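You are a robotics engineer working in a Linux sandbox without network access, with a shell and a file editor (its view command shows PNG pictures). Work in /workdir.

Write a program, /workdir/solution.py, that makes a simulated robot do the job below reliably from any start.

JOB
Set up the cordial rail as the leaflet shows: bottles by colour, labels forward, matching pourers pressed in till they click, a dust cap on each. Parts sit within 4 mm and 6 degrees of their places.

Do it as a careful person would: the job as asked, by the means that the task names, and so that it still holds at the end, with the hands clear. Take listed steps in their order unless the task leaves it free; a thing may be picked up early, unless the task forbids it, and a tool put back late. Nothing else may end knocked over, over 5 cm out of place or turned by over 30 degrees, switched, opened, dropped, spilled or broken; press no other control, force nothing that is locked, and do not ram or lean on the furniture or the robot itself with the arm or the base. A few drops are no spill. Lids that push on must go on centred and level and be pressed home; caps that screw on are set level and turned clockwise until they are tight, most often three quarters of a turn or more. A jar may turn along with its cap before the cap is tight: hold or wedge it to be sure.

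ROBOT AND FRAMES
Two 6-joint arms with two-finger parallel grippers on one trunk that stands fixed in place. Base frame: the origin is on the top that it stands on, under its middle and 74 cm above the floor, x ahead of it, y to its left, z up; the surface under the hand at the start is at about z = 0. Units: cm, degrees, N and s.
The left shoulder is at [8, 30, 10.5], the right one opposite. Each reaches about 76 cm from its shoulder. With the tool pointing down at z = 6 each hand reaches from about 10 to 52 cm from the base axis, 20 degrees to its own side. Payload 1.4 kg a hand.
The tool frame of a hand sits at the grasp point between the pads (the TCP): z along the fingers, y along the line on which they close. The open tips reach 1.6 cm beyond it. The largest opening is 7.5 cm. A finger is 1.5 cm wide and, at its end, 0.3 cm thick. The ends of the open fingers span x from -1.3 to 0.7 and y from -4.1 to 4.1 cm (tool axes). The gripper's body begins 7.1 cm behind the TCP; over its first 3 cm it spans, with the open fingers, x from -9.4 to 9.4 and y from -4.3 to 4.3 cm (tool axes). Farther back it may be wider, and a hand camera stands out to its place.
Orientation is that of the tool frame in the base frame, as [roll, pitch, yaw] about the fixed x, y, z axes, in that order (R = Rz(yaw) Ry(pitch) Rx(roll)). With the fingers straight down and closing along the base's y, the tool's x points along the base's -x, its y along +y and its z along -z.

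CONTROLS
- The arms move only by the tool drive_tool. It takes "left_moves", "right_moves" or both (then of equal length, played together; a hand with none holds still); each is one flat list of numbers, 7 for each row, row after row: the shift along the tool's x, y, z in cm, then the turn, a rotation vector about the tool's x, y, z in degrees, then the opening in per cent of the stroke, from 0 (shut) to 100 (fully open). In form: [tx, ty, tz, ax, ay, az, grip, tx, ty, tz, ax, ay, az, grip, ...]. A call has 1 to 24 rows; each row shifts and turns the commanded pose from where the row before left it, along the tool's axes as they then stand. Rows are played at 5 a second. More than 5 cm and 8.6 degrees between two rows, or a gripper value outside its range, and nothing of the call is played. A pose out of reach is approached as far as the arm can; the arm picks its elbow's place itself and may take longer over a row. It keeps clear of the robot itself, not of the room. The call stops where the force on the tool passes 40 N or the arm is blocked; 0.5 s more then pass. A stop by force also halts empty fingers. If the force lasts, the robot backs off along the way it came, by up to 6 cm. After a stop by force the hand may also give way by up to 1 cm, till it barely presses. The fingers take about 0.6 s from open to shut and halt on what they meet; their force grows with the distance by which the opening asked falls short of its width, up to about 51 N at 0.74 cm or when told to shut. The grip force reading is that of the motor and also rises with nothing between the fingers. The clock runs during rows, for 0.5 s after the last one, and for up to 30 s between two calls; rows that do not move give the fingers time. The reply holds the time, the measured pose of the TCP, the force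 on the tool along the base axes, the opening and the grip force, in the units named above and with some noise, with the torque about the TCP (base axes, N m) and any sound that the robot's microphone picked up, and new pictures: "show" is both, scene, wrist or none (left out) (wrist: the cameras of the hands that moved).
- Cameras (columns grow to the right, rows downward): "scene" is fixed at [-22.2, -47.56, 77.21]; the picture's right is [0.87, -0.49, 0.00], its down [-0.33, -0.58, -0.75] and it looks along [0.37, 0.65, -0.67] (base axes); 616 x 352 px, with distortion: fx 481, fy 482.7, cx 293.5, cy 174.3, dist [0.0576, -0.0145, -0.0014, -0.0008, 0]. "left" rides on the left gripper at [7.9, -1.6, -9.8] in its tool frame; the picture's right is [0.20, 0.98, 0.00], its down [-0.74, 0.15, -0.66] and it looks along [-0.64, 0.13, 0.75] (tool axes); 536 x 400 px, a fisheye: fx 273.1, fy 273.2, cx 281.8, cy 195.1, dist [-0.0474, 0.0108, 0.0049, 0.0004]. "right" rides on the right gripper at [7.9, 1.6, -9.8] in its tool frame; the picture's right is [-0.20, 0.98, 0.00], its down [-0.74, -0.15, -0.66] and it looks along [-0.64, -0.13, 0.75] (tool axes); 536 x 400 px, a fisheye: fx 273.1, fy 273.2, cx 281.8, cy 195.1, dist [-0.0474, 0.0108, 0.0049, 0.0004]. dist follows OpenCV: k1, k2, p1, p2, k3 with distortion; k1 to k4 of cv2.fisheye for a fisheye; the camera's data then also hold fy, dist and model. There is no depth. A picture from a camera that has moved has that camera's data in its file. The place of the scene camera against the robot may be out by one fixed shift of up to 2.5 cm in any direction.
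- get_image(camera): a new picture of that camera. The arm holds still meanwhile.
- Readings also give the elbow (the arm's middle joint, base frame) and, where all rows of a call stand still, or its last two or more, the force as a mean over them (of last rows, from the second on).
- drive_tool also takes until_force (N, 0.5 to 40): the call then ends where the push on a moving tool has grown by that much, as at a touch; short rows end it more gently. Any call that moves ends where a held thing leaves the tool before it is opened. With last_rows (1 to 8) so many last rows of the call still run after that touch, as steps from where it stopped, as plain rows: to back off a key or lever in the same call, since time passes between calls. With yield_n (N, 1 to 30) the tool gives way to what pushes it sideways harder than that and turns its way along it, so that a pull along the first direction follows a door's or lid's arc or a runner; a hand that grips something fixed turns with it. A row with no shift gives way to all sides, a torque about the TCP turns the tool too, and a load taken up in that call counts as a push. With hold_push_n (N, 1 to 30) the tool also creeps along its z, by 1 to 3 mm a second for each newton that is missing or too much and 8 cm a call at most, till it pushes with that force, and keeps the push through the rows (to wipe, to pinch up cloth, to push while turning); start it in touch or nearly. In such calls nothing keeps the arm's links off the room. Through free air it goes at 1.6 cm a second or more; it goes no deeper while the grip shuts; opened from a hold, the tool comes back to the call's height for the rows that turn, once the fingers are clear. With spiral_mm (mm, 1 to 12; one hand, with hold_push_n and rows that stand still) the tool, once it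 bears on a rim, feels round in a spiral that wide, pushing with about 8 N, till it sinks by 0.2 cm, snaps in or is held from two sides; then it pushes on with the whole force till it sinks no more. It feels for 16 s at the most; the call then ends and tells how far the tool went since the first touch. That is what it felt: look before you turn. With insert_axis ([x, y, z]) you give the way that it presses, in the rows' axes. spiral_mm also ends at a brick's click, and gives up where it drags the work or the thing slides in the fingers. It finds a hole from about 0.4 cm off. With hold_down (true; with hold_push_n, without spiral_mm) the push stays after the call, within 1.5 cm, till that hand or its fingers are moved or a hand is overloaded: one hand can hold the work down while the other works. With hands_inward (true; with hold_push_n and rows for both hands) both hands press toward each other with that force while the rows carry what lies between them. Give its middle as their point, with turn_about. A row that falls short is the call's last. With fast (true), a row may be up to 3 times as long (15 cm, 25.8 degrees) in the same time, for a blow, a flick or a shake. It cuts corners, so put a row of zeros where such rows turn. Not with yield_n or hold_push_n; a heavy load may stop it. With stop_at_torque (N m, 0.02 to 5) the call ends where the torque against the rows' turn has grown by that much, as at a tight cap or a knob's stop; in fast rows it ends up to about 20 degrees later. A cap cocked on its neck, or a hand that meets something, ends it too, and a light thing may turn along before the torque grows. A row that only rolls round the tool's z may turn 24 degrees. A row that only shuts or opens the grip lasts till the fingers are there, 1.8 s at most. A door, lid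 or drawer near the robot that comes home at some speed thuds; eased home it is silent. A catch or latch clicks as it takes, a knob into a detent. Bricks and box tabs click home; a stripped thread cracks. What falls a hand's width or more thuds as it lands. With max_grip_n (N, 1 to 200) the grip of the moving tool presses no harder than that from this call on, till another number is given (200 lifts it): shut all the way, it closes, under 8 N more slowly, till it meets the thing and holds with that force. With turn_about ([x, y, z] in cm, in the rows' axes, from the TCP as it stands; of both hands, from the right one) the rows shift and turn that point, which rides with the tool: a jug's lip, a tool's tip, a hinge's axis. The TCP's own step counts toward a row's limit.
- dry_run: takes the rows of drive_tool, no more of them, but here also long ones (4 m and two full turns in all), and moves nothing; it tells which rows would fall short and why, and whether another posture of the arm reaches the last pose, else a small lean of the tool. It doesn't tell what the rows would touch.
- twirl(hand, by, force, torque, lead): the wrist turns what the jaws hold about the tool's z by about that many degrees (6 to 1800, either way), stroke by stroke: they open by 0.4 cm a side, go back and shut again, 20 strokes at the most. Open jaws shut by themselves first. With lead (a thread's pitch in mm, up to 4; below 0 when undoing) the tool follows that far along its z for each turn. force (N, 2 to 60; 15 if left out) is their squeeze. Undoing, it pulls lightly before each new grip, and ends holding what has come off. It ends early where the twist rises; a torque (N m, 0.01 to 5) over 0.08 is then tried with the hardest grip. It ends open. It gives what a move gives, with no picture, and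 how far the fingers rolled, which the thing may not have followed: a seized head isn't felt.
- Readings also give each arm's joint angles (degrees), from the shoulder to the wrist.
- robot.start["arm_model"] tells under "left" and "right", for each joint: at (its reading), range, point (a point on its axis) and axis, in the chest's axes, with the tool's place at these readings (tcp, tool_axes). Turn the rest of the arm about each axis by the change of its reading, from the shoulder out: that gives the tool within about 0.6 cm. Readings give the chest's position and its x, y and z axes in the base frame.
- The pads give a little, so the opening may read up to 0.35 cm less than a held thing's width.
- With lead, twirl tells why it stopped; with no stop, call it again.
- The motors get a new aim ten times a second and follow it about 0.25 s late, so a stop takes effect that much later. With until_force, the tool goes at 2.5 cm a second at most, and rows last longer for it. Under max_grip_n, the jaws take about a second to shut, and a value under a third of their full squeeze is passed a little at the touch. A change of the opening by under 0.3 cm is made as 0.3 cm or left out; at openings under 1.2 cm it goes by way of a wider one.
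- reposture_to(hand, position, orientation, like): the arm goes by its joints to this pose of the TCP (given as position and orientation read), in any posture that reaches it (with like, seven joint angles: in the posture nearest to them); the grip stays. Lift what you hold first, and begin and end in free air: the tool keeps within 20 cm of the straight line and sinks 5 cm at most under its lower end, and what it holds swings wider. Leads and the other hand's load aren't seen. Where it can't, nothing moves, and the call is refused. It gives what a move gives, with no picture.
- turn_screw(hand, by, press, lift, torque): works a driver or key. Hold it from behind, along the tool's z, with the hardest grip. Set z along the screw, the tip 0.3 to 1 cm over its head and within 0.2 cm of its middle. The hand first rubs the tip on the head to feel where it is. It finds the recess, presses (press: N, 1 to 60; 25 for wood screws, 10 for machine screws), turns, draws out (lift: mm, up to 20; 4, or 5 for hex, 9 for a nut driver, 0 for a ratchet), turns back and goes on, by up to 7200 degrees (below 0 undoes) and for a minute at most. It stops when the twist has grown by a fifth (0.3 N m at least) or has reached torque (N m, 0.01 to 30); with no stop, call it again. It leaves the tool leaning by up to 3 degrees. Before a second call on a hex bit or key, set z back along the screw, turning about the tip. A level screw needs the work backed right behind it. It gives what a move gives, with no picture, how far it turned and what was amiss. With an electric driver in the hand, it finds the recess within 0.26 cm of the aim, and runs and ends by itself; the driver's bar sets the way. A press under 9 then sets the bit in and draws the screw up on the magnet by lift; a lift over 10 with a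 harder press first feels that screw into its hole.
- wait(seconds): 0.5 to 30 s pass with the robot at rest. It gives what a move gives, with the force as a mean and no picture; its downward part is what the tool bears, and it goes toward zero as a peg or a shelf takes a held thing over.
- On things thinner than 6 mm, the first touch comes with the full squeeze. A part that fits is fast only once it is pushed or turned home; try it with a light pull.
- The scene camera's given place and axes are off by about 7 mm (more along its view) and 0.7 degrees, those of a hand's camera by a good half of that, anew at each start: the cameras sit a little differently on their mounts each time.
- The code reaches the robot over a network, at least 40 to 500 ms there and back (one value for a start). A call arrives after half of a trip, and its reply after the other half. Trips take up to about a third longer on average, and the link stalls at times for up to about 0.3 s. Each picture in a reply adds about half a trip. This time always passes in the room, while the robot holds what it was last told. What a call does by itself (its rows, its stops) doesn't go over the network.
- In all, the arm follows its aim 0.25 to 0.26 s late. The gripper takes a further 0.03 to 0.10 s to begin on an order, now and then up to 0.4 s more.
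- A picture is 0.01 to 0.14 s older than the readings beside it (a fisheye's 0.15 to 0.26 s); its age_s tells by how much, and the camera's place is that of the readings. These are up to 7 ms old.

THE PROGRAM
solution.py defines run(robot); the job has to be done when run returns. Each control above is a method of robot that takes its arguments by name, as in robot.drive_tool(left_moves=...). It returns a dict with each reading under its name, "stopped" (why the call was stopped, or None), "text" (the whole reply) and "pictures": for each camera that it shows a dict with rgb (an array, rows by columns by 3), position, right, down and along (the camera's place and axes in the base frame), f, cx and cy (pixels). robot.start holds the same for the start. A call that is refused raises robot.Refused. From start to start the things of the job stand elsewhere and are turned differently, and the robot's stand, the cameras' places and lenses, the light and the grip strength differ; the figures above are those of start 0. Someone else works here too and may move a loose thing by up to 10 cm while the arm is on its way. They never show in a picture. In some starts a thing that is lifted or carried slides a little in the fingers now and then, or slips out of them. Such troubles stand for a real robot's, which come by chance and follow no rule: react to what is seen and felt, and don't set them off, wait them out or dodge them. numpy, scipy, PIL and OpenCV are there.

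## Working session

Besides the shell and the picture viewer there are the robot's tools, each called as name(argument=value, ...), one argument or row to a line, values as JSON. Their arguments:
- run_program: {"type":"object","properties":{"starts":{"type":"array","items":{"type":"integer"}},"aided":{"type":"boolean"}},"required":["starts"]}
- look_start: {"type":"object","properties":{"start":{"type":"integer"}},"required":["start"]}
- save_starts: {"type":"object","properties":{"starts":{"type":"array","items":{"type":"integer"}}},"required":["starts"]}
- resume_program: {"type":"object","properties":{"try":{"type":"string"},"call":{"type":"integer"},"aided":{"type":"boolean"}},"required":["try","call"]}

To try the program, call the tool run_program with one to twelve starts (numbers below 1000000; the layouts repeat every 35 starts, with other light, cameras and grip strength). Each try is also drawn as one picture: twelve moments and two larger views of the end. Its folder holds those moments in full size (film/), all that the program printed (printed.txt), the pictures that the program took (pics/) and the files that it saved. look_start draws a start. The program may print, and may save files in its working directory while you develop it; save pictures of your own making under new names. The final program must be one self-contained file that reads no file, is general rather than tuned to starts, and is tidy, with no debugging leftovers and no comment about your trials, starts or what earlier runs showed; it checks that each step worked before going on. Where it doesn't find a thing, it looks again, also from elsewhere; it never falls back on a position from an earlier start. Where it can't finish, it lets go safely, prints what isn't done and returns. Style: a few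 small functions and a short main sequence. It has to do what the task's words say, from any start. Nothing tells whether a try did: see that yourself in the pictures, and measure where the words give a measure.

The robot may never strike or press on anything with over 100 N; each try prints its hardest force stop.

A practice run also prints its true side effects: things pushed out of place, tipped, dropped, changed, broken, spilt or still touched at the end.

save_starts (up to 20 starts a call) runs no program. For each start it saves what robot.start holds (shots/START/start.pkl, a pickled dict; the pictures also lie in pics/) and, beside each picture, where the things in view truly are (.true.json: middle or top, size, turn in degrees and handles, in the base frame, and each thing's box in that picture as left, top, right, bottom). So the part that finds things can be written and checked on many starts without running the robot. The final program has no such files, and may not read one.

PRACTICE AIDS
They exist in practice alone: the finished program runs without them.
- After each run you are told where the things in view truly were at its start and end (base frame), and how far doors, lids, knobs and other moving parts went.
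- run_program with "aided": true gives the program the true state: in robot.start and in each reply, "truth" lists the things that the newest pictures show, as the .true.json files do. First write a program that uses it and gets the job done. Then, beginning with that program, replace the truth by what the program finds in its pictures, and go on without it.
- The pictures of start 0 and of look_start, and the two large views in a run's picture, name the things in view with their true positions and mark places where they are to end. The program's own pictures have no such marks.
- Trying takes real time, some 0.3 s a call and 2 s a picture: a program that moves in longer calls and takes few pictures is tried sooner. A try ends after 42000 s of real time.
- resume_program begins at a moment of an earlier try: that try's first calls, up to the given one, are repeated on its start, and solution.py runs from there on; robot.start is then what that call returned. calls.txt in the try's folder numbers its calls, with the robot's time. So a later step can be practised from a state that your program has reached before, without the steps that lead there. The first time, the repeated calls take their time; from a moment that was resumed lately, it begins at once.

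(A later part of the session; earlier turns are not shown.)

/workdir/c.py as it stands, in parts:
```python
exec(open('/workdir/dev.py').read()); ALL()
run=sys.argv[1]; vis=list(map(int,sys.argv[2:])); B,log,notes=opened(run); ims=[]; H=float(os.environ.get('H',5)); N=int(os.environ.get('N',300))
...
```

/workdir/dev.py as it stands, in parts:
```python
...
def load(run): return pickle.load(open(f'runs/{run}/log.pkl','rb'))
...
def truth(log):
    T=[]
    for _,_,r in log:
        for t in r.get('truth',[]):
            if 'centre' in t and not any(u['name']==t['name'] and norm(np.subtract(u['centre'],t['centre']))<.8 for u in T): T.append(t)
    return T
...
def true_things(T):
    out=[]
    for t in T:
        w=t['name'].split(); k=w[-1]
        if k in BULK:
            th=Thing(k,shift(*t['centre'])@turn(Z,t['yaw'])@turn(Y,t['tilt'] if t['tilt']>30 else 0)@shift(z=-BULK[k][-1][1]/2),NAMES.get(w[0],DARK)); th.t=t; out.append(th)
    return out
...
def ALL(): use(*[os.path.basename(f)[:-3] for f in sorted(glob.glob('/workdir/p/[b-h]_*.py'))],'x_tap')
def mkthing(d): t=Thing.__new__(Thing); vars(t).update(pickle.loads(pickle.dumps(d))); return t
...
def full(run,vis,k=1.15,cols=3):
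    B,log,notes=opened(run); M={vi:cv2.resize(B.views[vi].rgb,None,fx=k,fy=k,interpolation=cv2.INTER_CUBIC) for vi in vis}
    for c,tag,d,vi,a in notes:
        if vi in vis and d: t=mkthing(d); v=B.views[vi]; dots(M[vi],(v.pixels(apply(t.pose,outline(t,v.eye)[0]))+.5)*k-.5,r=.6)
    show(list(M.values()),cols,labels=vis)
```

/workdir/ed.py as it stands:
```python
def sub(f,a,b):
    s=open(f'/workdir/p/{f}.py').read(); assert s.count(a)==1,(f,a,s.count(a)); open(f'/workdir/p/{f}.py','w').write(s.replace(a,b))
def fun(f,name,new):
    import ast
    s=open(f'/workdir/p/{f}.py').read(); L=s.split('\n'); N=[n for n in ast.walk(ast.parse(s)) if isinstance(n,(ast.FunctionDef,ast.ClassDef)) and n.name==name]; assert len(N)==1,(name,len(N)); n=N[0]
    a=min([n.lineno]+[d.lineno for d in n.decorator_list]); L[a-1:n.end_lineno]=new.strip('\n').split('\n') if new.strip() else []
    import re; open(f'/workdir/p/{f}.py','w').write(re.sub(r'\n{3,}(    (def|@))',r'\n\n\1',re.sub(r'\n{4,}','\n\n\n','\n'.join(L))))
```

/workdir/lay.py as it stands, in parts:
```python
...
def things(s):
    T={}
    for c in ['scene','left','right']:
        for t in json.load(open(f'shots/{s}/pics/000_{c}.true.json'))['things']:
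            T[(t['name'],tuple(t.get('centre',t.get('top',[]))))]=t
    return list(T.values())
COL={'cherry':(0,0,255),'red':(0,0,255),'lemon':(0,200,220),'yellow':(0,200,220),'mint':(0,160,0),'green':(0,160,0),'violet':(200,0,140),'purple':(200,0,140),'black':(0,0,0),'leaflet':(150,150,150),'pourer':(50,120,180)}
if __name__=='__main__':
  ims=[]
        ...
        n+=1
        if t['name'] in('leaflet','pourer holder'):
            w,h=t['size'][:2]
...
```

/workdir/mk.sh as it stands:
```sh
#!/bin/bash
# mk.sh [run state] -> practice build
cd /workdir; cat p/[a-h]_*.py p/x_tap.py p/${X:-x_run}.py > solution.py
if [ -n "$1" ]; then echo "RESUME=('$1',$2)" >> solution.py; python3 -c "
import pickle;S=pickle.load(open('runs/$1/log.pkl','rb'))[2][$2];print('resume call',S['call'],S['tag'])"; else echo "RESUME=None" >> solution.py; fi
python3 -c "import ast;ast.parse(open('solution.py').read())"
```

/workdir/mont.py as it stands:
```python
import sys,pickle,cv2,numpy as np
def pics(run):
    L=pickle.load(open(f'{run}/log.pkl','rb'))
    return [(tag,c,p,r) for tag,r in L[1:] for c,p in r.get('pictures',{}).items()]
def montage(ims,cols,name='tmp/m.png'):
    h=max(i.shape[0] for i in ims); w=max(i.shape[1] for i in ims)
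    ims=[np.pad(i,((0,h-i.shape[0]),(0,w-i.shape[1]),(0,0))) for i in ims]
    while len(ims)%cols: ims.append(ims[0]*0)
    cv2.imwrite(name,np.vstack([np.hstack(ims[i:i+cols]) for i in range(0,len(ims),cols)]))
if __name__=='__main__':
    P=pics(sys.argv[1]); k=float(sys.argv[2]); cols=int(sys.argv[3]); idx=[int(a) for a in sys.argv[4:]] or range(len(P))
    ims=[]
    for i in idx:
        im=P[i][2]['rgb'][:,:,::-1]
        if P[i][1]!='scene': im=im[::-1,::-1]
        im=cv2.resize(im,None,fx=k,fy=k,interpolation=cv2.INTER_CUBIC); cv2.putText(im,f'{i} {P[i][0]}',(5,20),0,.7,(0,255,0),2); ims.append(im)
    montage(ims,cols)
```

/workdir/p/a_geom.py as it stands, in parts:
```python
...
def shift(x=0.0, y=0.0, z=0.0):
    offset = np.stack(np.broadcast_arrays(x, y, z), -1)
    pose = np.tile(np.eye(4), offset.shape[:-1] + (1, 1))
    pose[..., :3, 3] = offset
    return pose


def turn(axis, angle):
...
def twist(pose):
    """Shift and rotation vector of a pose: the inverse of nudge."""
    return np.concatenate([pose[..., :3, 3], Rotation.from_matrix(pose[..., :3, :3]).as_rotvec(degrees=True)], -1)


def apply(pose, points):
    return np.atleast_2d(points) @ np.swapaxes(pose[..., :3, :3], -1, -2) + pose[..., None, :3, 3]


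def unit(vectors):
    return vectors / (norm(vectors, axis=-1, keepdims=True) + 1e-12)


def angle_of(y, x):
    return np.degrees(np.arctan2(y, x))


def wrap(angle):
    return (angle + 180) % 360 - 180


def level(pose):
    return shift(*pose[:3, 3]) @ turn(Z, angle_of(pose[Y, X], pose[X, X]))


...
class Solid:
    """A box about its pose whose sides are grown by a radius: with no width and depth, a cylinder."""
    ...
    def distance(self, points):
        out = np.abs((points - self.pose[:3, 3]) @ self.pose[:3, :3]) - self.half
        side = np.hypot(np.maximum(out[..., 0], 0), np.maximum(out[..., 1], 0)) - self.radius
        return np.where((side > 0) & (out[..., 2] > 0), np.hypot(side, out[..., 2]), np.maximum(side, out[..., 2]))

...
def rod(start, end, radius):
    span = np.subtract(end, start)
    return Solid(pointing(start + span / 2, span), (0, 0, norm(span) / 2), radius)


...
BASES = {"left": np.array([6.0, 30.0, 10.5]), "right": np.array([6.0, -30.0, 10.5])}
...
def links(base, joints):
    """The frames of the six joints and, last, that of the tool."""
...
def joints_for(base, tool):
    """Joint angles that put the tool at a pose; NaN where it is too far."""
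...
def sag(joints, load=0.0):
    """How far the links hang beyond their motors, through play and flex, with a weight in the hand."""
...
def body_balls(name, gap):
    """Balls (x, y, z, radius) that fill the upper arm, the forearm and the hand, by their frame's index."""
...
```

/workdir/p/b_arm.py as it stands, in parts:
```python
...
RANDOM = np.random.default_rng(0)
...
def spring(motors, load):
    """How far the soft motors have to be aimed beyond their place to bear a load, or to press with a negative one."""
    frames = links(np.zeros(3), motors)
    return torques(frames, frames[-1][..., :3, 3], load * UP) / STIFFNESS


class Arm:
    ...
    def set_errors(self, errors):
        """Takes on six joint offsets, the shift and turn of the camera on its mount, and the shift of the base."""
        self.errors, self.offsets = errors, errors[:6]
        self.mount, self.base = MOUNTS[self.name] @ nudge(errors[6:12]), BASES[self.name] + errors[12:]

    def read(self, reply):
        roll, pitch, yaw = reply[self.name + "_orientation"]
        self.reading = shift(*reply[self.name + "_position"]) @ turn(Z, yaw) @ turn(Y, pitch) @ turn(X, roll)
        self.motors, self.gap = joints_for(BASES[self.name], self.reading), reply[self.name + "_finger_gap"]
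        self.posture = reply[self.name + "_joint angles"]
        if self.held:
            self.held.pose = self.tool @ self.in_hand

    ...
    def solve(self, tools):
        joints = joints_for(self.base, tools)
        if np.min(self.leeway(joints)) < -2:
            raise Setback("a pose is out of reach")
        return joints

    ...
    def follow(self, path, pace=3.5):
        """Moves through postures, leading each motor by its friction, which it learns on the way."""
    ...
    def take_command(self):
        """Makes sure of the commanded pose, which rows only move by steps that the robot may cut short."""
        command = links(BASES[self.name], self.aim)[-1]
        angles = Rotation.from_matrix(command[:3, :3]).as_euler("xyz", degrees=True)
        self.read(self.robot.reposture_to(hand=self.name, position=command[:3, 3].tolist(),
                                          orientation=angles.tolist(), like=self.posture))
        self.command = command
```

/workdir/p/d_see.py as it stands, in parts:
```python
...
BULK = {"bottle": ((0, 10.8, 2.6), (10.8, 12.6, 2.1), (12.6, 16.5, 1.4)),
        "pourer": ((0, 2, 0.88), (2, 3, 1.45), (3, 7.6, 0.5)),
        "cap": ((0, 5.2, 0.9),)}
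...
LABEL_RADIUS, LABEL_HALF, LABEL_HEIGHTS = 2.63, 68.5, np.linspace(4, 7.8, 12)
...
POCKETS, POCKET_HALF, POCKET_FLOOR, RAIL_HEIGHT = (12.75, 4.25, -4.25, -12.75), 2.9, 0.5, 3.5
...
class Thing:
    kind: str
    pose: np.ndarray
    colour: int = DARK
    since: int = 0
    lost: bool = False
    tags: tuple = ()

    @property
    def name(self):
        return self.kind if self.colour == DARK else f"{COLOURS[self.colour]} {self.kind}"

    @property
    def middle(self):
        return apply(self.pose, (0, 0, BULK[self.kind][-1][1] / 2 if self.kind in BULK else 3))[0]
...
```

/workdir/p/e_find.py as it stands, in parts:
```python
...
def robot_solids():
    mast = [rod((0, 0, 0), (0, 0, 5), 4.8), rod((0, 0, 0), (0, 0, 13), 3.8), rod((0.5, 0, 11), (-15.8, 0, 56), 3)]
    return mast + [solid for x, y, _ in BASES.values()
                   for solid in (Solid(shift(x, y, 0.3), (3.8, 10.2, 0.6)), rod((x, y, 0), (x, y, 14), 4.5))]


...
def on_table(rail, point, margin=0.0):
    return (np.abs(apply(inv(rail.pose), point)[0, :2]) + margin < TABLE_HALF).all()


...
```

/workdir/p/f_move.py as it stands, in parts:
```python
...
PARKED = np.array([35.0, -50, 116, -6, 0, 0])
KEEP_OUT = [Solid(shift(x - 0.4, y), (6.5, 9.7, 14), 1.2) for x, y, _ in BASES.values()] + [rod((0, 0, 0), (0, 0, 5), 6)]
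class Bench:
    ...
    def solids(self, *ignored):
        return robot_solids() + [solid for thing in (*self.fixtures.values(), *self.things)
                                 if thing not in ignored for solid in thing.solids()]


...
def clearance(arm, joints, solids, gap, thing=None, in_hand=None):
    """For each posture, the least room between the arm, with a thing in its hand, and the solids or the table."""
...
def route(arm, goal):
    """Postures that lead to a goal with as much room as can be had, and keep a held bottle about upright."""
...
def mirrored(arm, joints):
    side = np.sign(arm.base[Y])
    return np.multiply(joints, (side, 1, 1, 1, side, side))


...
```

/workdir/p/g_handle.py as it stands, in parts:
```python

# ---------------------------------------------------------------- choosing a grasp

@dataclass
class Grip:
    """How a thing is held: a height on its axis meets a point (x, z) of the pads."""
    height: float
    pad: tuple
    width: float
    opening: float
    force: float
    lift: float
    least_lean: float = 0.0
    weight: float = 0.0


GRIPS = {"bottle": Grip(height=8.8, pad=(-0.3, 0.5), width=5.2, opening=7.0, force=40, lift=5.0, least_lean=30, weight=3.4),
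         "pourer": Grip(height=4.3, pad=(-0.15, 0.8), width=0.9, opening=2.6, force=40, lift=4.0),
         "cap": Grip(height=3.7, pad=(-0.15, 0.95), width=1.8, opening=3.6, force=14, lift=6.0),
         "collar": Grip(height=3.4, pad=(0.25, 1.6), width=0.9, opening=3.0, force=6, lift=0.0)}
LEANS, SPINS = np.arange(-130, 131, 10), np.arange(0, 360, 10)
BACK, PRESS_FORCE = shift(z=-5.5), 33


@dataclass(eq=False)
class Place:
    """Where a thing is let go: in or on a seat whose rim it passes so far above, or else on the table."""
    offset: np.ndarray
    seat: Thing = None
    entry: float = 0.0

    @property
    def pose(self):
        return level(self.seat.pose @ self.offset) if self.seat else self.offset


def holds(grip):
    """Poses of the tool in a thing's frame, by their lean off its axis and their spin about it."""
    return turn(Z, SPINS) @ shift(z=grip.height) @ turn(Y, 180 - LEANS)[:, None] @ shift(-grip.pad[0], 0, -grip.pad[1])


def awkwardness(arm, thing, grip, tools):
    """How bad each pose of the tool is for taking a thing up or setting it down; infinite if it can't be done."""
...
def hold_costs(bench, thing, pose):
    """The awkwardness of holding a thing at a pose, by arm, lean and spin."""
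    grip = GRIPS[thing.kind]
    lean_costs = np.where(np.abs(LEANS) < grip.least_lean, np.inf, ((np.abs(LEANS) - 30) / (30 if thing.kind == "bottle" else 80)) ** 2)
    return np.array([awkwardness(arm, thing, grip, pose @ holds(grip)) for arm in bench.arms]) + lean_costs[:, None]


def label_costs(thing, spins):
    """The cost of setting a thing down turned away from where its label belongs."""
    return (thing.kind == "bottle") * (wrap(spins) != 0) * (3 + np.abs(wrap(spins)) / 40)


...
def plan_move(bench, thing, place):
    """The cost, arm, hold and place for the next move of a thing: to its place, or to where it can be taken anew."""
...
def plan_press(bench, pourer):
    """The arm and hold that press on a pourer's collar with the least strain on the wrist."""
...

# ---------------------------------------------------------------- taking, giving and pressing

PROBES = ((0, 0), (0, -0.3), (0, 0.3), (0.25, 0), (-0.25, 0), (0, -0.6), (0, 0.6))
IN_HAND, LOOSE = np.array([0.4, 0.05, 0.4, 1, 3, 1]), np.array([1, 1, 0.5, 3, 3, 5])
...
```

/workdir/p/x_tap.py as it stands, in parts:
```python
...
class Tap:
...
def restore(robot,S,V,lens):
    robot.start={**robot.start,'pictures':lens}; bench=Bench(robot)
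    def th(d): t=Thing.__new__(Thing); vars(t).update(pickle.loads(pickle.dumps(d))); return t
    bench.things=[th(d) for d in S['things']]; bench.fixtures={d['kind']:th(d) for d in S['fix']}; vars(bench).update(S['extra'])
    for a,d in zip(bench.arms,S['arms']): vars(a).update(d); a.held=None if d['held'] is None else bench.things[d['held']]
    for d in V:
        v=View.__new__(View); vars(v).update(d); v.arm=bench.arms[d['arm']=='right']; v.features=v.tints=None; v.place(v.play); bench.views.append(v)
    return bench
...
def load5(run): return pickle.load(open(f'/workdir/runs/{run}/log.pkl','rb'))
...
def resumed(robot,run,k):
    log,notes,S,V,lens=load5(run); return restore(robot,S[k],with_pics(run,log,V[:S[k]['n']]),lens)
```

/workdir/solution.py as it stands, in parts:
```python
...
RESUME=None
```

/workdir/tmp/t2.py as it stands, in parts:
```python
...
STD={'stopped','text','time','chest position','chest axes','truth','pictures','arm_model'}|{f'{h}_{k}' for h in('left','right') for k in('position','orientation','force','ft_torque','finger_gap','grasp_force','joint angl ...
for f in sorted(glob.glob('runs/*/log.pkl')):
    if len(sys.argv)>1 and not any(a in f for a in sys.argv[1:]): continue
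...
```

View /workdir/tmp/lay.png

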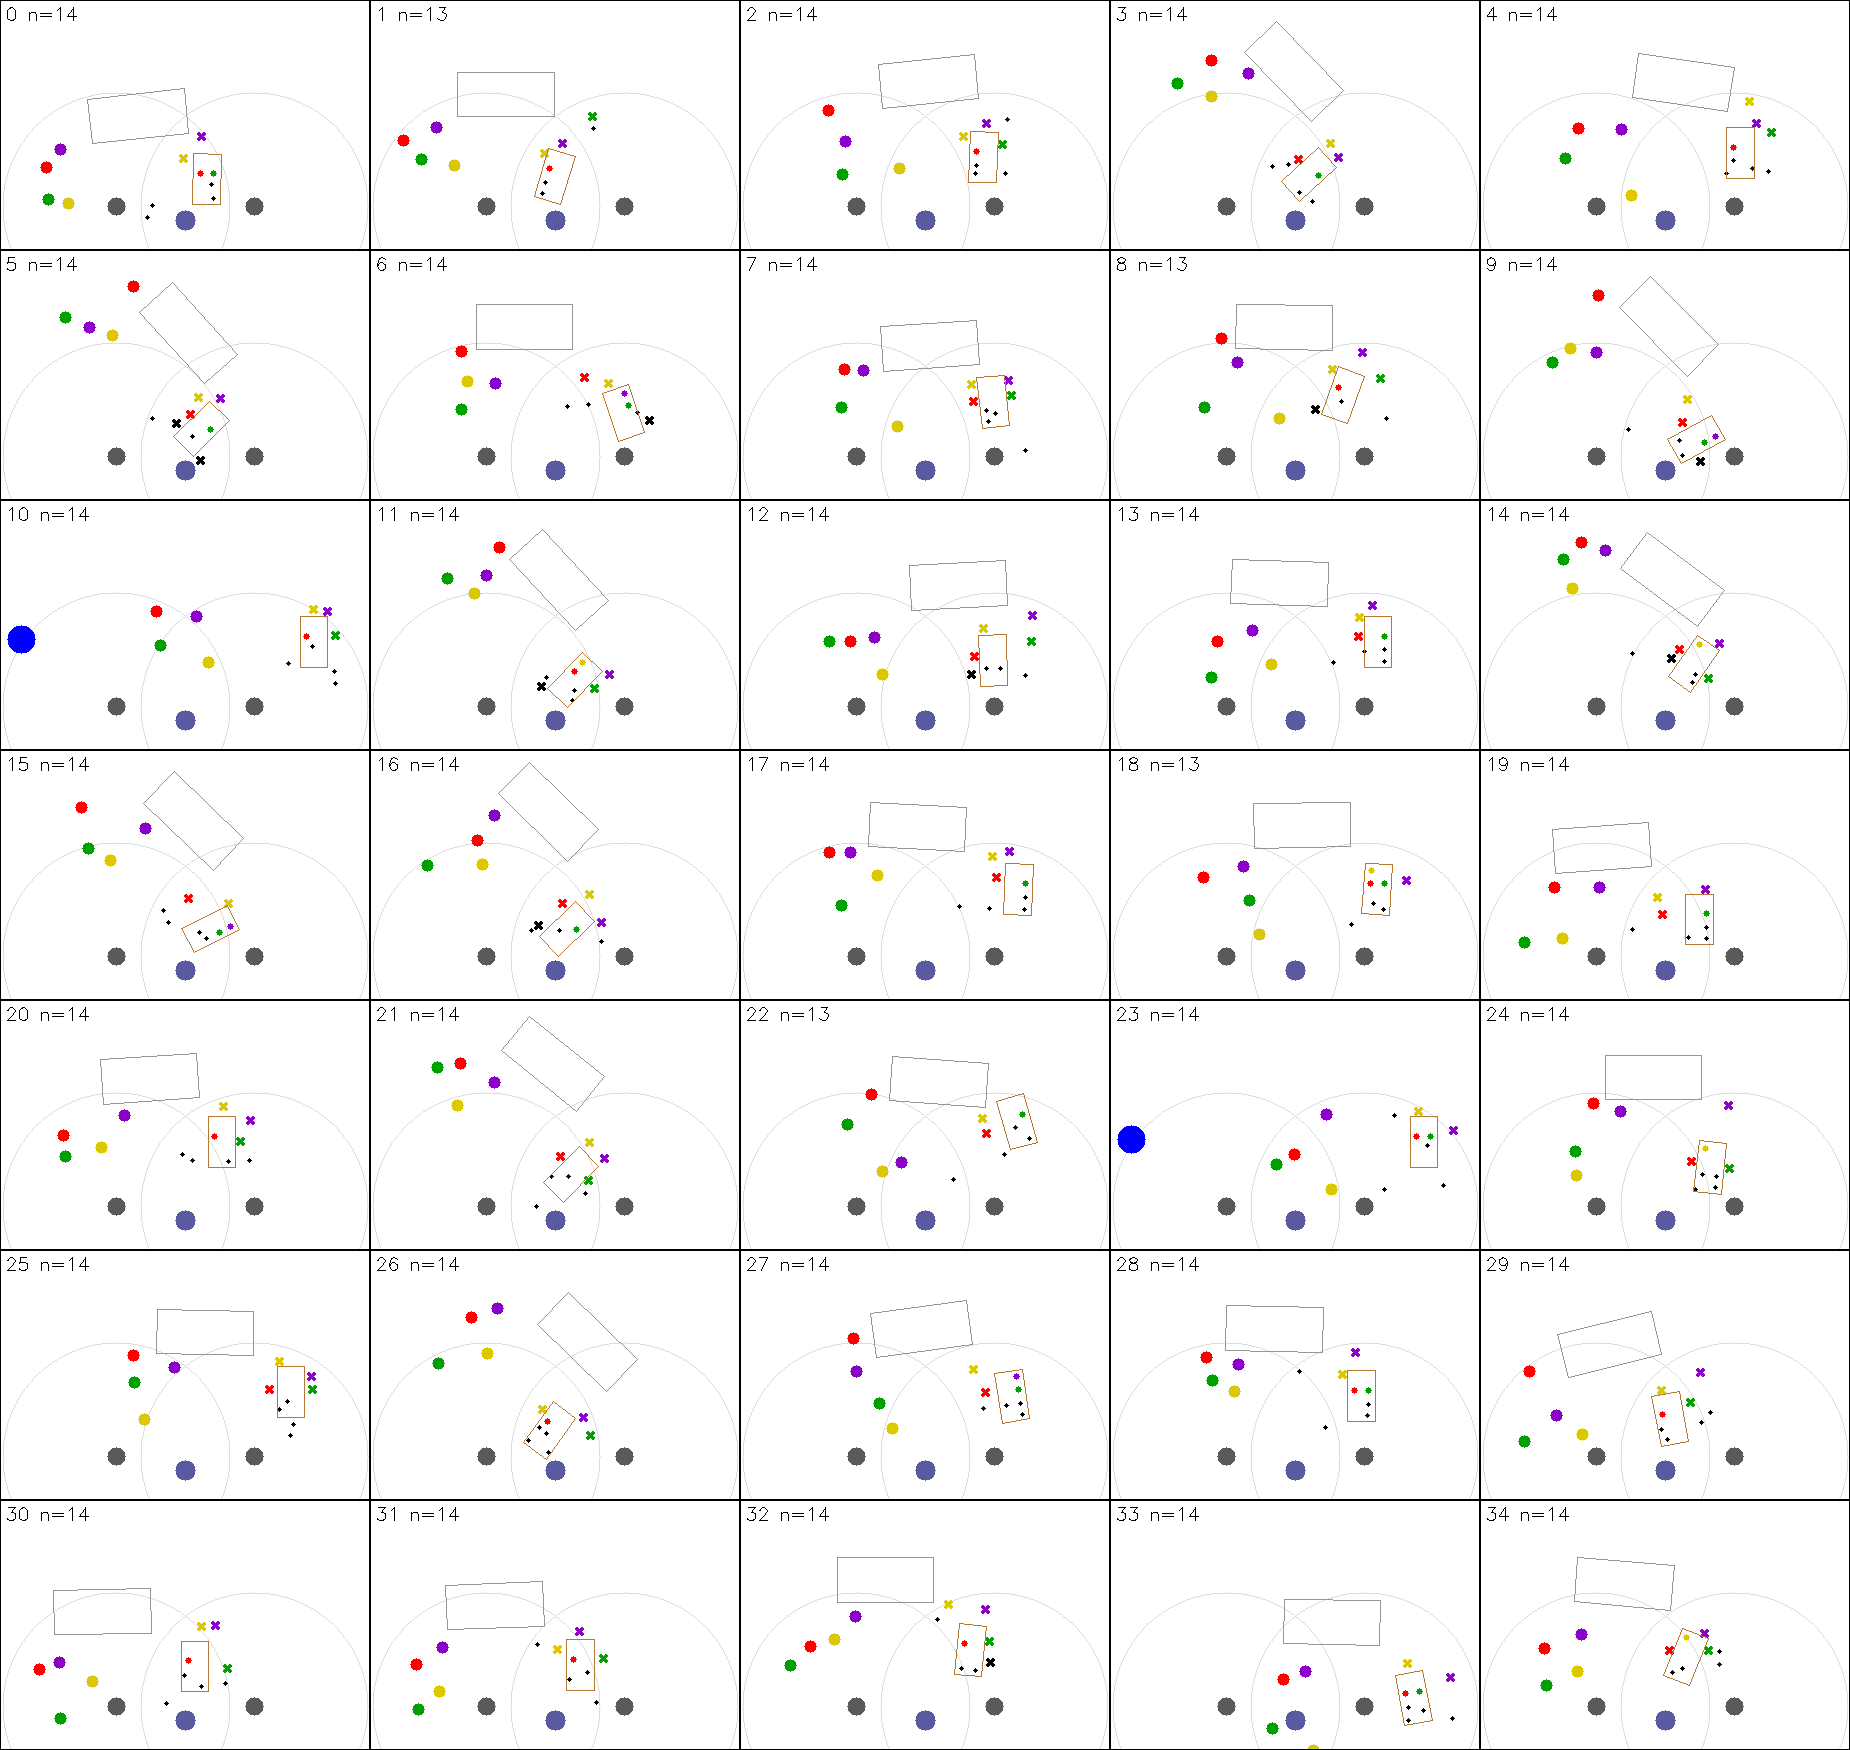

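```bash
cd /workdir && cat > sim.py <<'EOF'
exec(open('/workdir/dev.py').read()); ALL()
from lay import things as truth0
def bench_of(s):
    log,notes,S,V,lens=load5('017_start2'); R=type('R',(),{})(); R.start=log[0][2]; R.Refused=Exception
    B=restore(Tap(R),S[0],[],lens); T=truth0(s); rail=None
    for f in sorted(glob.glob('runs/*/log.pkl'))[::-1]:
        r=f.split('/')[1]
        if int(r[:3])>=17 and int(r.split('start')[1])%35==s:
            l=load5(r)
            if l[2][0]['tag']=='stock' and l[2][0]['call']: 
                rail=mkthing(l[2][0]['fix'][0]); T+=[t for t in truth(l[0][:l[2][0]['call']]) if not any(u['name']==t['name'] and norm(np.subtract(u['centre'],t['centre']))<1 for u in T)]; break
    L=[t for t in T if t['name']=='leaflet']; H=[t for t in T if t['name']=='pourer holder'][0]
    if not L: return None
    L=L[0]; yaw=-45 if s in(3,5,9,11,14,15,16,21,26) else 0
    rail=rail or Thing('rail',shift(*L['centre'][:2])@turn(Z,yaw)@shift(-24,3),tags=(0,1,2,3))
    B.fixtures={'rail':rail,'holder':Thing('holder',shift(*H['centre'][:2])@turn(Z,H['yaw']+90)),'leaflet':Thing('leaflet',shift(*L['centre'][:2])@turn(Z,L['yaw']+90)@shift(-9.65))}
    B.things=true_things(T)
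    for a in B.arms: a.set_errors(np.zeros(15)); a.motors=mirrored(a,PARKED)
    return B
def go(arm,tool):
    for o in arm.bench.arms:
        if o is not arm: o.motors=mirrored(o,PARKED)
    q=arm.solve(tool)
    try: n=len(route(arm,q))
    except Setback: n='X'
    arm.motors=q-sag(q); return str(n)
def lean(h): return round(180-angle_of(h[Z,X]*-1,h[Z,Z])%360)
if __name__=='__main__':
  for s in map(int,sys.argv[1:]):
    B=bench_of(s); t0=time.time(); out=f'{s}: '
    if not B: continue
    rail=B.fixtures['rail']; seats={c:rail for c in range(4)}
    for k in BULK:
        P={c:{'bottle':Place(shift(0,POCKETS[c],.5)@turn(Z,180),rail,3),'pourer':Place(shift(z=15.5),seats[c],1),'cap':Place(shift(z=3),seats[c],4.6)}[k] for c in seats}
        todo=[t for t in B.things if t.kind==k]; seats={}
        for _ in range(12):
            if not todo or not P: break
            tk={t:hold_costs(B,t,t.pose).min(-1) for t in todo}; gv={c:hold_costs(B,todo[0] if k=='cap' else ([t for t in todo if t.colour==c]+todo)[0],P[c].pose).min(-1)+np.where((LEANS<0)|(LEANS>110),np.inf,0) for c in P}
            th,c=min(((t,c) for t in todo for c in P if k=='cap' or t.colour==c),key=lambda p:min((tk[p[0]]+gv[p[1]]).min(),tk[p[0]].min()+8))
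            cost,arm,hold,place=plan_move(B,th,P[c]); g=GRIPS[k]
            if cost==np.inf: out+=f' {k[0]}{c}INF!'; todo.remove(th); continue
            arm.gap=g.opening; q=arm.solve(th.pose@hold); room=clearance(arm,q[None],B.solids(th),g.opening)[0]; r=go(arm,th.pose@hold@BACK)
            q=arm.solve(shift(z=g.lift)@th.pose@hold); arm.motors=q-sag(q); arm.held,arm.in_hand,arm.gap=th,inv(hold),g.width
            sp=SPINS[(awkwardness(arm,th,g,place.pose@turn(Z,SPINS)@hold)+label_costs(th,SPINS)).argmin()]; th.pose=place.pose@turn(Z,sp)
            r+=go(arm,shift(z=g.lift)@th.pose@hold); arm.held=None; arm.gap=g.opening; q=arm.solve(th.pose@hold@BACK); arm.motors=q-sag(q)
            done=place is P[c] and (k!='bottle' or sp==0)
            if cost>7 or not done or 'X' in r: out+=f" {k[0]}{c}{arm.name[0].upper()}{lean(hold)}:{cost:.0f}"+(f'(room{room:.1f})' if room<.45 else '')+('' if done else '>' if place is not P[c] else '~')+(' ROUTE'+r if 'X' in r else '')
            if done:
                todo.remove(th); seats[c]=th; del P[c]
                if k=='pourer':
                    a,h=plan_press(B,th); st=np.abs(spring(a.solve(level(th.pose)@h),-33)).max()
                    if st>16: out+=f' strain{st:.0f}'
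        if todo: out+=f' LEFT{len(todo)}'
    print(out,f'[{time.time()-t0:.0f}s]',flush=True)
EOF
export OMP_NUM_THREADS=1; (python3 sim.py $(seq 0 2 34) > tmp/s0.txt 2>&1 &  python3 sim.py $(seq 1 2 34) > tmp/s1.txt 2>&1; wait); sort -n tmp/s0.txt tmp/s1.txt
```

```text
Still running in the background as job /tmp/bash_jobs.1000/89b870fa5416 (pid 4287).
```

```bash
cd /workdir && sleep 200; sort -n tmp/s0.txt tmp/s1.txt
```

```text
0:  b3L30:7~ b0L30:7> b0L30:7> b0L30:7> b0L30:7> b0L30:7> b1INF! strain22 LEFT1 LEFT1 [69s]
1:  b3L30:7~ b2L30:7~ p1R120:16(room-0.0)> [61s]
2:  b3L30:7~ b0L30:6~ p1R-60:11(room0.2)> c0R10:7> [49s]
3:  b1L40:7~ b2L40:6> b2L30:6~ b0L50:8> b0L30:6> b0L40:7~ b0L40:7~ b0L40:7~ b3L60:10> LEFT1 strain21 strain18 LEFT1 LEFT1 [62s]
4:  b2L30:7~ b1R30:7> b3L30:6> p3R-80:12(room0.1)> [71s]
5:  b0L80:22(room-0.2)~ b0L30:7> p0L-70:12(room0.1)> strain16 c1INF! [54s]
6:  b0L30:6~ p0R-60:10> [54s]
7:  p1R120:16(room-0.1)> ROUTE1X c0R-10:8> [76s]
8:  b0L40:7~ p1R-60:11(room0.1)> ROUTE3X [33s]
9:  b1L30:6> b2L30:7~ b0L70:10~ strain19 p3INF! LEFT1 [22s]
11:  b2L40:6> b2L30:6> b2L30:7~ b0L70:11> b0L30:6> b0L30:6> b0L30:6> b0L40:7~ b0L40:6~ LEFT1 LEFT1 LEFT1 [41s]
12:  p2R60:7(room0.1) p3R-50:10> ROUTE3X p0INF! LEFT1 [48s]
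13:  b2R70:11~ p3R-50:10> ROUTEXX p1R120:14(room0.1)> ROUTE1X c0R20:7> [102s]
14:  b2L60:8> b2L40:6~ b3L70:7 b0L70:10~ p0L-60:10> strain19 c0R50:10(room0.1)> [58s]
15:  b0L60:9> b0L40:7> b3R80:16(room-0.2) p0L-60:10> strain21 p1R-100:20(room-0.2)> strain17 [67s]
16:  b2L40:3 ROUTE2X b0L30:7> b3INF! strain22 strain19 LEFT1 c0L-80:14(room0.2)> LEFT1 [32s]
17:  b1L30:6~ p1R-50:10> ROUTE3X [54s]
18:  b2L30:7~ [25s]
19:  b1INF! p3R-70:13(room0.1)> LEFT1 LEFT1 [44s]
20:  p1R-60:10> p2R-80:12(room0.1)> [50s]
21:  b3L40:7~ b2L50:8> b0L50:8> b0L40:6~ b0L50:7~ strain18 p0L-60:10> strain23 p2INF! LEFT1 [44s]
22:  p0R-50:10> ROUTE3X LEFT1 [37s]
24:  b1R70:10~ c0INF! [23s]
25:  b0L30:6~ b3R40:7~ p0R-50:10> ROUTEXX p3R-60:11(room0.3)> ROUTE1X c0R10:7> [92s]
26:  [23s]
27:  b3L30:7~ [25s]
28:  b3L30:6~ p3R-60:10> c0R50:10(room0.2)> [54s]
29:  b2L30:7~ ROUTE3X b1INF! LEFT1 LEFT1 [34s]
30:  b3L30:6> b3R40:7~ b3R40:8~ b3R40:8~ b3R40:8~ b3R40:8~ b3R40:8~ b3R40:8~ b3R40:8~ b3R40:8~ b3R40:8~ LEFT3 LEFT3 LEFT3 [27s]
32:  b2L30:7~ p2R100:9(room-0.2) [40s]
```

```bash
cd /workdir && python3 - <<'EOF'
s=open('p/g_handle.py').read()
tail=s[s.index('\n\n# ---------------------------------------------------------------- taking, giving'):]
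head='''

# ---------------------------------------------------------------- choosing a grasp

LEANS, SPINS = np.arange(-130, 131, 10), np.arange(0, 360, 10)


@dataclass
class Grip:
    """How a thing is held: a height on its axis meets a point (x, z) of the pads."""
    height: float
    pad: tuple
    width: float
    opening: float
    force: float = 40.0
    least_lean: float = 0.0
    cost: float = 0.0

    def holds(self):
        """Poses of the tool in the thing's frame, by their lean off its axis and their spin about it."""
        return turn(Z, SPINS) @ shift(z=self.height) @ turn(Y, 180 - LEANS)[:, None] @ shift(-self.pad[0], 0, -self.pad[1])


GRIPS = {"bottle": (Grip(8.8, (-0.3, 0.5), width=5.2, opening=7.0, least_lean=30),
                    Grip(14.8, (-0.3, 0.3), width=2.65, opening=4.6, cost=2.5)),
         "pourer": (Grip(4.3, (-0.15, 0.8), width=0.9, opening=2.6),
                    Grip(4.3, (-0.15, 0.8), width=0.9, opening=1.8, cost=1),
                    Grip(6.2, (-0.15, 0.9), width=0.7, opening=1.7, cost=2.5)),
         "cap": (Grip(3.7, (-0.15, 1.05), width=1.7, opening=3.6, force=4),
                 Grip(4.2, (-0.15, 1.05), width=1.7, opening=2.7, force=4, cost=1.2))}
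ON_COLLAR = Grip(3.4, (0.25, 1.6), width=1.5, opening=3.0)
WEIGHTS = {"bottle": 3.4, "pourer": 0.0, "cap": 0.0}
BACK, LIFT, PRESS_FORCE = shift(z=-5), shift(z=5), 33


@dataclass(eq=False)
class Place:
    """Where a thing is let go: in or on a seat whose rim it passes so far above, or else on the table."""
    offset: np.ndarray
    seat: Thing = None
    entry: float = 0.0

    @property
    def pose(self):
        return level(self.seat.pose @ self.offset) if self.seat else self.offset


@dataclass
class Move:
    cost: float
    arm: Arm
    thing: Thing
    grip: Grip
    hold: np.ndarray
    place: Place = None


def awkwardness(arm, thing, grip, tools):
    """How bad each pose of the tool is for taking a thing up or setting it down; infinite if it can't be done."""
    there, back, above = (joints_for(arm.base, stage) for stage in (tools, tools @ BACK, tools if grip is ON_COLLAR else LIFT @ tools))
    leeway = np.min([arm.leeway(joints) for joints in (there, back, above)], 0)
    room = np.where((leeway > 2) & (np.abs(tools[..., Z, Y]) < 0.52) & (np.abs(there - back).max(-1) < 40), 9.0, -9)
    solids = KEEP_OUT + arm.bench.solids(thing)
    for joints, gap, spare in ((there, grip.opening, 0), (0.65 * there + 0.35 * back, grip.opening, 0),
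                               (back, grip.opening, 0.4), (above, grip.width, 0.4)):
        free = room > -0.25
        room[free] = np.minimum(room[free], clearance(arm, joints[free], solids, gap) - spare)
    cost = 1.2 / (room + 0.4) + 6 / leeway + 4 * tools[..., Z, Y] ** 2 + (there[..., 4] / 70) ** 2 + (there[..., 5] / 150) ** 2
    return np.where(room > -0.25, cost, np.inf)


def hold_costs(bench, thing, pose):
    """The cost of holding a thing at a pose, by arm, grip, lean and spin."""
    lean_costs = ((np.abs(LEANS) - 30) / (40 if thing.kind == "bottle" else 80)) ** 2
    return np.array([[awkwardness(arm, thing, grip, pose @ grip.holds())
                      + np.where(np.abs(LEANS) < grip.least_lean, np.inf, lean_costs + grip.cost / 2)[:, None]
                      for grip in GRIPS[thing.kind]] for arm in bench.arms])


def label_costs(thing, spins):
    """The cost of setting a thing down turned away from where its label belongs."""
    return (thing.kind == "bottle") * (wrap(spins) != 0) * (3 + np.abs(wrap(spins)) / 40) * (1 + thing.moves)


def spare_places(bench, thing, count):
    """Free places on the table: a bottle stands there, a pourer lies and a cap does either."""
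    radius, places, solids = max(part[2] for part in BULK[thing.kind]), [], KEEP_OUT + bench.solids(thing)
    for x, y, yaw, chance in RANDOM.uniform((8, -70, 0, 0), (55, 70, 360, 1), (1500, 4)):
        point = np.array([x, y, 1])
        if on_table(bench.fixtures["rail"], point, 8) and all(solid.distance(point) > 6.5 for solid in solids):
            standing = thing.kind == "bottle" or (thing.kind == "cap" and chance < 0.5)
            places.append(Place(shift(x, y) @ turn(Z, yaw) @ (np.eye(4) if standing else shift(-3, 0, radius) @ turn(Y, 90))))
        if len(places) == count:
            break
    return places


def cheapest(bench, thing, costs, place):
    arm, grip, lean, spin = np.unravel_index(costs.argmin(), costs.shape)
    return Move(costs.min(), bench.arms[arm], thing, GRIPS[thing.kind][grip], GRIPS[thing.kind][grip].holds()[lean, spin], place)


def plan_move(bench, thing, place, detours=0):
    """The next move of a thing: to its place, or to the best of so many spare ones where it can be taken anew."""
    take, give = hold_costs(bench, thing, thing.pose), hold_costs(bench, thing, place.pose)
    give[:, :, (LEANS < 0) | (LEANS > 110)] = np.inf
    label_unseen = (thing.kind == "bottle") * (np.abs(np.abs(wrap(SPINS + 180)) - LABEL_HALF) > 45)
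    onward = label_unseen + (give[..., None, :] + label_costs(thing, SPINS - SPINS[:, None])).min(-1)
    moves = [cheapest(bench, thing, take + onward, place)]
    for spare in spare_places(bench, thing, detours) if detours and moves[0].cost > take.min() + 7 else ():
        rest = hold_costs(bench, thing, spare.pose)
        moves.append(cheapest(bench, thing, take + rest + (rest + onward).min() + 4 + 3 * thing.moves, spare))
    return min(moves, key=lambda move: move.cost)


def plan_press(bench, pourer):
    """The arm and hold that press on a pourer's collar with the least strain on the wrist."""
    tools, costs = level(pourer.pose) @ ON_COLLAR.holds(), []
    for arm in bench.arms:
        joints = joints_for(arm.base, tools)
        strain = np.nan_to_num(spring(joints - arm.offsets, -PRESS_FORCE))
        costs.append(awkwardness(arm, pourer, ON_COLLAR, tools) + ((strain / 10) ** 4).sum(-1) + (2 - arm.leeway(joints + strain)).clip(0))
    arm, lean, spin = np.unravel_index(np.argmin(costs), np.shape(costs))
    return Move(np.min(costs), bench.arms[arm], pourer, ON_COLLAR, ON_COLLAR.holds()[lean, spin])
'''
open('p/g_choose.py','w').write(head); open('p/h_handle.py','w').write(tail)
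import os; os.remove('p/g_handle.py'); os.rename('p/h_main.py','p/i_main.py')
from ed import *
sub('d_see','    since: int = 0\n','    since: int = 0\n    moves: int = 0\n')
EOF
sed -i 's/\[a-h\]_/[a-j]_/' mk.sh; sed -i 's/\[b-h\]_/[b-j]_/' dev.py
python3 - <<'EOF'
s=open('/workdir/sim.py').read()
s=s[:s.index("if __name__")]+'''
def why(B,th,pose):
    out=[]
    for arm in B.arms:
        g=GRIPS[th.kind][-1]; T=pose@g.holds(); J=[joints_for(arm.base,t) for t in (T,T@BACK,LIFT@T)]; ok=(np.min([arm.leeway(j) for j in J],0)>2)&(abs(T[...,2,1])<.52)
        if not ok.any(): out.append('unreach'); continue
        S=[('table',[]),('keep',KEEP_OUT),('robot',robot_solids())]+[(t.name,t.solids()) for t in [*B.fixtures.values(),*B.things] if t is not th]
        R=np.array([[clearance(arm,j[ok],s,g.opening)-sp for j,sp in zip(J,(0,.4,.4))] for _,s in S]); b=R.min((0,1)).argmax(); i,k=np.unravel_index(R[:,:,b].argmin(),R.shape[:2])
        out.append(f'{S[i][0]}@{k}:{R[i,k,b]:.1f}')
    return '('+','.join(out)+')'
def job(s,routes=True):
    B=bench_of(s); t0=time.time(); out=f'{s}: '
    if not B: return
    rail=B.fixtures['rail']; seats={c:rail for c in range(4)}
    for k in BULK:
        P={c:{'bottle':Place(shift(0,POCKETS[c],.5)@turn(Z,180),rail,3),'pourer':Place(shift(z=15.5),seats[c],1),'cap':Place(shift(z=3),seats[c],4.6)}[k] for c in seats}
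        todo=[t for t in B.things if t.kind==k and (k=='cap' or t.colour in P)]; seats={}
        for _ in range(12):
            if not todo or not P: break
            m,c=min(((plan_move(B,t,P[c]),c) for t in todo for c in P if k=='cap' or t.colour==c),key=lambda p:p[0].cost); th=m.thing
            m=plan_move(B,th,P[c],40); cost,arm,hold,place,g=m.cost,m.arm,m.hold,m.place,m.grip
            if cost==np.inf: out+=f' {k[0]}{c}INF!{th.middle}{why(B,th,th.pose)}{why(B,th,P[c].pose)}'; todo.remove(th); th.pose=P.pop(c).pose; seats[c]=th; continue
            w=why(B,th,th.pose) if hold_costs(B,th,th.pose).min()>6 else ''
            arm.gap=g.opening; r=go(arm,th.pose@hold@BACK); th.moves+=1
            q=arm.solve(LIFT@th.pose@hold); arm.motors=q-sag(q); arm.held,arm.in_hand,arm.gap=th,inv(hold),g.width
            sp=SPINS[(awkwardness(arm,th,g,place.pose@turn(Z,SPINS)@hold)+label_costs(th,SPINS)).argmin()]; th.pose=place.pose@turn(Z,sp)
            r+=go(arm,shift(z=max(5,place.entry+1.4))@th.pose@hold); arm.held=None; arm.gap=g.opening; q=arm.solve(th.pose@hold@BACK); arm.motors=q-sag(q)
            done=place is P[c] and (k!='bottle' or sp==0)
            if cost>7 or not done or 'X' in r: out+=f" {k[0]}{c}{arm.name[0].upper()}{lean(hold)}{chr(39)*GRIPS[k].index(g)}:{cost:.0f}"+w+('' if done else '>' if place is not P[c] else '~')+(' ROUTE'+r if 'X' in r else '')
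            if done:
                todo.remove(th); seats[c]=th; del P[c]
                if k=='pourer':
                    m=plan_press(B,th); st=np.abs(spring(m.arm.solve(level(th.pose)@m.hold),-33)).max()
                    if st>17: out+=f' strain{st:.0f}'
        if todo: out+=f' LEFT{len(todo)}'
    print(out,f'[{time.time()-t0:.0f}s]',flush=True)
if __name__=='__main__':
  for s in map(int,sys.argv[1:]): job(s)
'''
s=s.replace("except Setback: n='X'","except Setback: n='X'; pickle.dump((arm.name,arm.motors,q,arm.gap,arm.in_hand,arm.held and arm.bench.things.index(arm.held),[t.pose for t in arm.bench.things]),open(f'tmp/route{arm.bench.s}.pkl','wb'))").replace("    return B\n","    B.s=s; return B\n")
open('/workdir/sim.py','w').write(s)
EOF
export OMP_NUM_THREADS=1; (python3 sim.py 0 5 8 9 12 13 > tmp/s0.txt 2>&1 &  python3 sim.py 16 19 21 24 29 30 33 > tmp/s1.txt 2>&1; wait); sort -n tmp/s0.txt tmp/s1.txt
```

```text
33:  b0L30:7~ b2L30:8> b3INF! strain18 p1R70:9(room-0.1) LEFT1 LEFT1 [109s]
                                    ~~~^^^
       ~~^^^^^^^^^^^^^^^^^^^^^^^^^^^^^^^^^^^^^^^^^^^^^^^^^^
    for s in map(int,sys.argv[1:]): job(s)
    q=arm.solve(tool)
    r+=go(arm,shift(z=max(5,place.entry+1.4))@th.pose@hold); arm.held=None; arm.gap=g.opening; q=arm.solve(th.pose@hold@BACK); arm.motors=q-sag(q)
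    raise Setback("a pose is out of reach")
  File "/workdir/sim.py", line 23, in go
  File "/workdir/sim.py", line 54, in job
  File "/workdir/sim.py", line 65, in <module>
  File "p/b_arm.py", line 80, in solve
Setback: a pose is out of reach
Traceback (most recent call last):
16:  b0L50:7~ b3L60':10 strain19 c0L-80:13> c0INF![ 12.5 -20.3   2.6](keep@2:-0.9,keep@2:-0.9)(red pourer@0:0.9,unreach) [55s]
19:  b1L30':9~ p3R80:8 [64s]
21:  b3L50':10> b0L60:9~ b0L50:13> strain18 p2R90':12(holder@0:-0.3,holder@0:-0.3) p0L-60:11> strain20 c0R30:10> [84s]
24:  c3INF![ 14.  -21.8   3.4](keep@2:-1.1,keep@2:-0.5)(purple pourer@0:0.9,purple pourer@0:0.9) [54s]
29:  b2L30:6~ b1R80':16(unreach,keep@0:-0.1)~ [39s]
30:  b0L30:8~ b3L30':10~ b1L30':11~ strain21 strain20 p1L70:8 [44s]
33:  p1R70:9 p3R90:12> strain21 c3R30:12> ROUTE3X [81s]
```

```bash
cd /workdir && cat > p/x_dry.py <<'EOF'
def run(robot):
    robot=Tap(robot); bench=resumed(robot,*RESUME); out=[]
    try:
        arm=bench.arms[0]; arm.follow([np.array([0.,-25,85,65,0,0])]); arm.take_command()
        other=bench.arms[1]; arm.set_errors(np.zeros(15)); n=0
        while n<1500:
            c=[(0,0),(6,30),(6,-30)][n%3]; r,a=RANDOM.uniform(4,16),RANDOM.uniform(-120,120); gap=RANDOM.choice([0,0,2.7,2.7,7])
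            p=np.r_[c[0]+r*np.cos(np.radians(a)),c[1]+r*np.sin(np.radians(a)),RANDOM.uniform(1,[12,20][n%2])]
            tool=shift(*p)@turn(Z,RANDOM.uniform(0,360))@turn(Y,180-RANDOM.uniform(-50,70))
            away=unit(np.r_[p[:2]-c,RANDOM.uniform(0,4)])
            T=shift(*(np.outer(np.arange(9,-2,-1),away).T))@tool; J=joints_for(arm.base,T)
            if arm.leeway(J).min()<1: continue
            J=np.vstack([np.linspace(arm.aim,J[0],14)[1:-1],J]); room=np.min([(s.distance(apply(links(arm.base,J)[6],B[:,:3]))-B[:,3]).min(1) for s in KEEP_OUT+robot_solids() for B in [body_balls('left',gap)[6]]],0)
            if room[:13].min()<2.5 or room[-1]>-2: continue
            T=np.concatenate([arm.command[None],links(arm.base,J)[-1]]); rows=np.c_[twist(inv(T[:-1])@T[1:]),np.full(len(J),gap/.075)]
            try: r=robot.dry_run(left_moves=rows.ravel().tolist())
            except robot.Refused as e: n+=1; continue
            out.append((n%3,J,gap,r['text'],other.motors)); n+=1
            if n==750: arm.grip(0)
    except Exception: print(traceback.format_exc()[-500:])
    finally: pickle.dump(out,open('dry.pkl','wb'))
EOF
X=x_dry ./mk.sh 017_start4 0
```

```text
resume call 72 stock
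```

resume_program(
  try="017_start4",
  call=72,
  aided=true,
)

```text
start 4: the program ran to its end; ended at 384 s after 1503 calls; force stops 0; side effects: none; picture: runs/018_start4/film.png
truly, at the start (base frame, cm): cherry cordial bottle middle [39.7, 37.5, 8.3], turned 5.0 degrees; black dust cap middle [25.7, -29.7, 3.4], turned -90.0 degrees; lemon cordial bottle middle [10.8, 14.4, 8.3], turned 60.0 degrees; black dust cap middle [20.9, -44.9, 2.6], turned 157.0 degrees; mint cordial bottle middle [26.7, 43.2, 8.3], turned 85.0 degrees; black dust cap middle [20.3, -26.9, 3.4], turned -150.0 degrees; violet cordial bottle middle [39.2, 19.1, 8.3], turned 33.0 degrees; black dust cap middle [22.2, -37.9, 3.4], turned 27.0 degrees; red pourer middle [31.7, -29.8, 4.8], turned -90.0 degrees; yellow pourer middle [51.5, -36.6, 1.5], turned -6.0 degrees; green pourer middle [38.2, -46.5, 1.5], turned 103.0 degrees; purple pourer middle [41.8, -39.7, 1.5], turned -178.0 degrees; pourer holder middle [29.2, -32.8, 1.5], turned -90.0 degrees; leaflet middle [59.8, -7.9, 13.3], turned -98.0 degrees
truly, at the end (base frame, cm): cherry cordial bottle middle [39.7, 37.5, 8.3], turned 5.0 degrees; black dust cap middle [25.7, -29.7, 3.4], turned -90.0 degrees; lemon cordial bottle middle [10.8, 14.4, 8.3], turned 60.0 degrees; black dust cap middle [20.9, -44.9, 2.6], turned 157.0 degrees; mint cordial bottle middle [26.7, 43.2, 8.3], turned 85.0 degrees; black dust cap middle [20.3, -26.9, 3.4], turned -150.0 degrees; violet cordial bottle middle [39.2, 19.1, 8.3], turned 33.0 degrees; black dust cap middle [22.2, -37.9, 3.4], turned 27.0 degrees; red pourer middle [31.7, -29.8, 4.8], turned -90.0 degrees; yellow pourer middle [51.5,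 -36.6, 1.5], turned -6.0 degrees; green pourer middle [38.2, -46.5, 1.5], turned 103.0 degrees; purple pourer middle [41.8, -39.7, 1.5], turned -178.0 degrees
```

```bash
cd /workdir && cat > tmp/t5.py <<'EOF'
exec(open('/workdir/dev.py').read()); ALL()
import re
D=pickle.load(open('runs/018_start4/dry.pkl','rb')); E=[]
for n,(g,J,gap,t,om) in enumerate(D):
    m=re.search(r'\(row (\d+): ([^;]*); short by ([\d.]+) cm',t)
    if m and 'meet' in m.group(2):
        k=int(m.group(1))-1-float(m.group(3))
        if k>=12: E.append((g,links(BASES['left'],np.array([np.interp(k,np.arange(len(J)),c) for c in J.T]))[6],gap,'other' in m.group(2),n>=750))
print(len(E)); P=[f[:3,3] for f in links(BASES['right'],om)]
def pts(S,mode): 
    Bs=[body_balls('left',{0:e[2],1:0 if e[4] else 7.5,2:7.5}[mode])[6] for e in S]; return np.array([apply(e[1],b[:,:3]) for e,b in zip(S,Bs)]),Bs[0][:,3]
def go(name,S,f,p0,n=4):
  for mode in range(3):
    C,R=pts(S,mode); best=None; F=lambda p:np.min([(s.distance(C)-R).min(1) for s in f(p)],0)-p[0]
    for k in range(n):
        s=least_squares(lambda p:np.r_[F(p),(p-p0)*.02],np.array(p0,float)+RANDOM.normal(size=len(p0))*(k>0),loss='soft_l1',f_scale=.3,max_nfev=40)
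        if best is None or s.cost<best.cost: best=s
    r=F(best.x); print(name,mode,len(S),best.x,'rms',r.std().round(2),np.percentile(r,[1,10,50,90,99]))
if __name__=='__main__':
  for g,y in((1,30),(2,-30)):
    go('box',[e for e in E if e[0]==g and not e[3]],lambda p:[Solid(shift(p[1],y,0),p[2:5])],[0,6,7,10,13])
  go('up',[e for e in E if e[0]==2 and e[3]],lambda p:[rod(P[1]+p[1:4],P[2]+p[4:7],5)],[0,0,0,0,0,0,0])
EOF
OMP_NUM_THREADS=1 python3 tmp/t5.py
```

```text
1091
box 0 346 [-1.78  6.89  8.78 13.6  14.64] rms 0.64 [-1.82 -0.75 -0.12  0.53  1.47]
box 1 346 [-1.76  5.77  9.53 12.11 15.35] rms 0.61 [-1.84 -0.49 -0.14  0.51  1.56]
box 2 346 [-1.4   6.49  7.63 12.57 12.43] rms 0.55 [-1.44 -0.55  0.    0.6   1.37]
box 0 153 [-1.51  6.74  7.74 15.66 10.21] rms 0.38 [-0.59 -0.58  0.11  0.35  0.71]
box 1 153 [-1.5   6.75  7.75 13.21 11.38] rms 0.41 [-1.31 -0.56  0.1   0.25  1.05]
box 2 153 [-1.51  6.73  7.73 12.92 11.8 ] rms 0.42 [-1.26 -0.42  0.11  0.26  0.87]
up 0 158 [-5.66 13.02  0.93 -0.63  3.84  9.54 -6.97] rms 0.62 [-1.   -0.55  0.    0.74  2.11]
up 1 158 [  5.67  -3.89  -2.85  -1.47  -4.09  -2.59 -15.04] rms 0.92 [-2.1  -0.94 -0.01  0.76  3.46]
up 2 158 [-5.54  9.9  -0.51 -2.3   5.35  9.44 -4.61] rms 0.6 [-1.06 -0.58 -0.02  0.6   2.23]
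```

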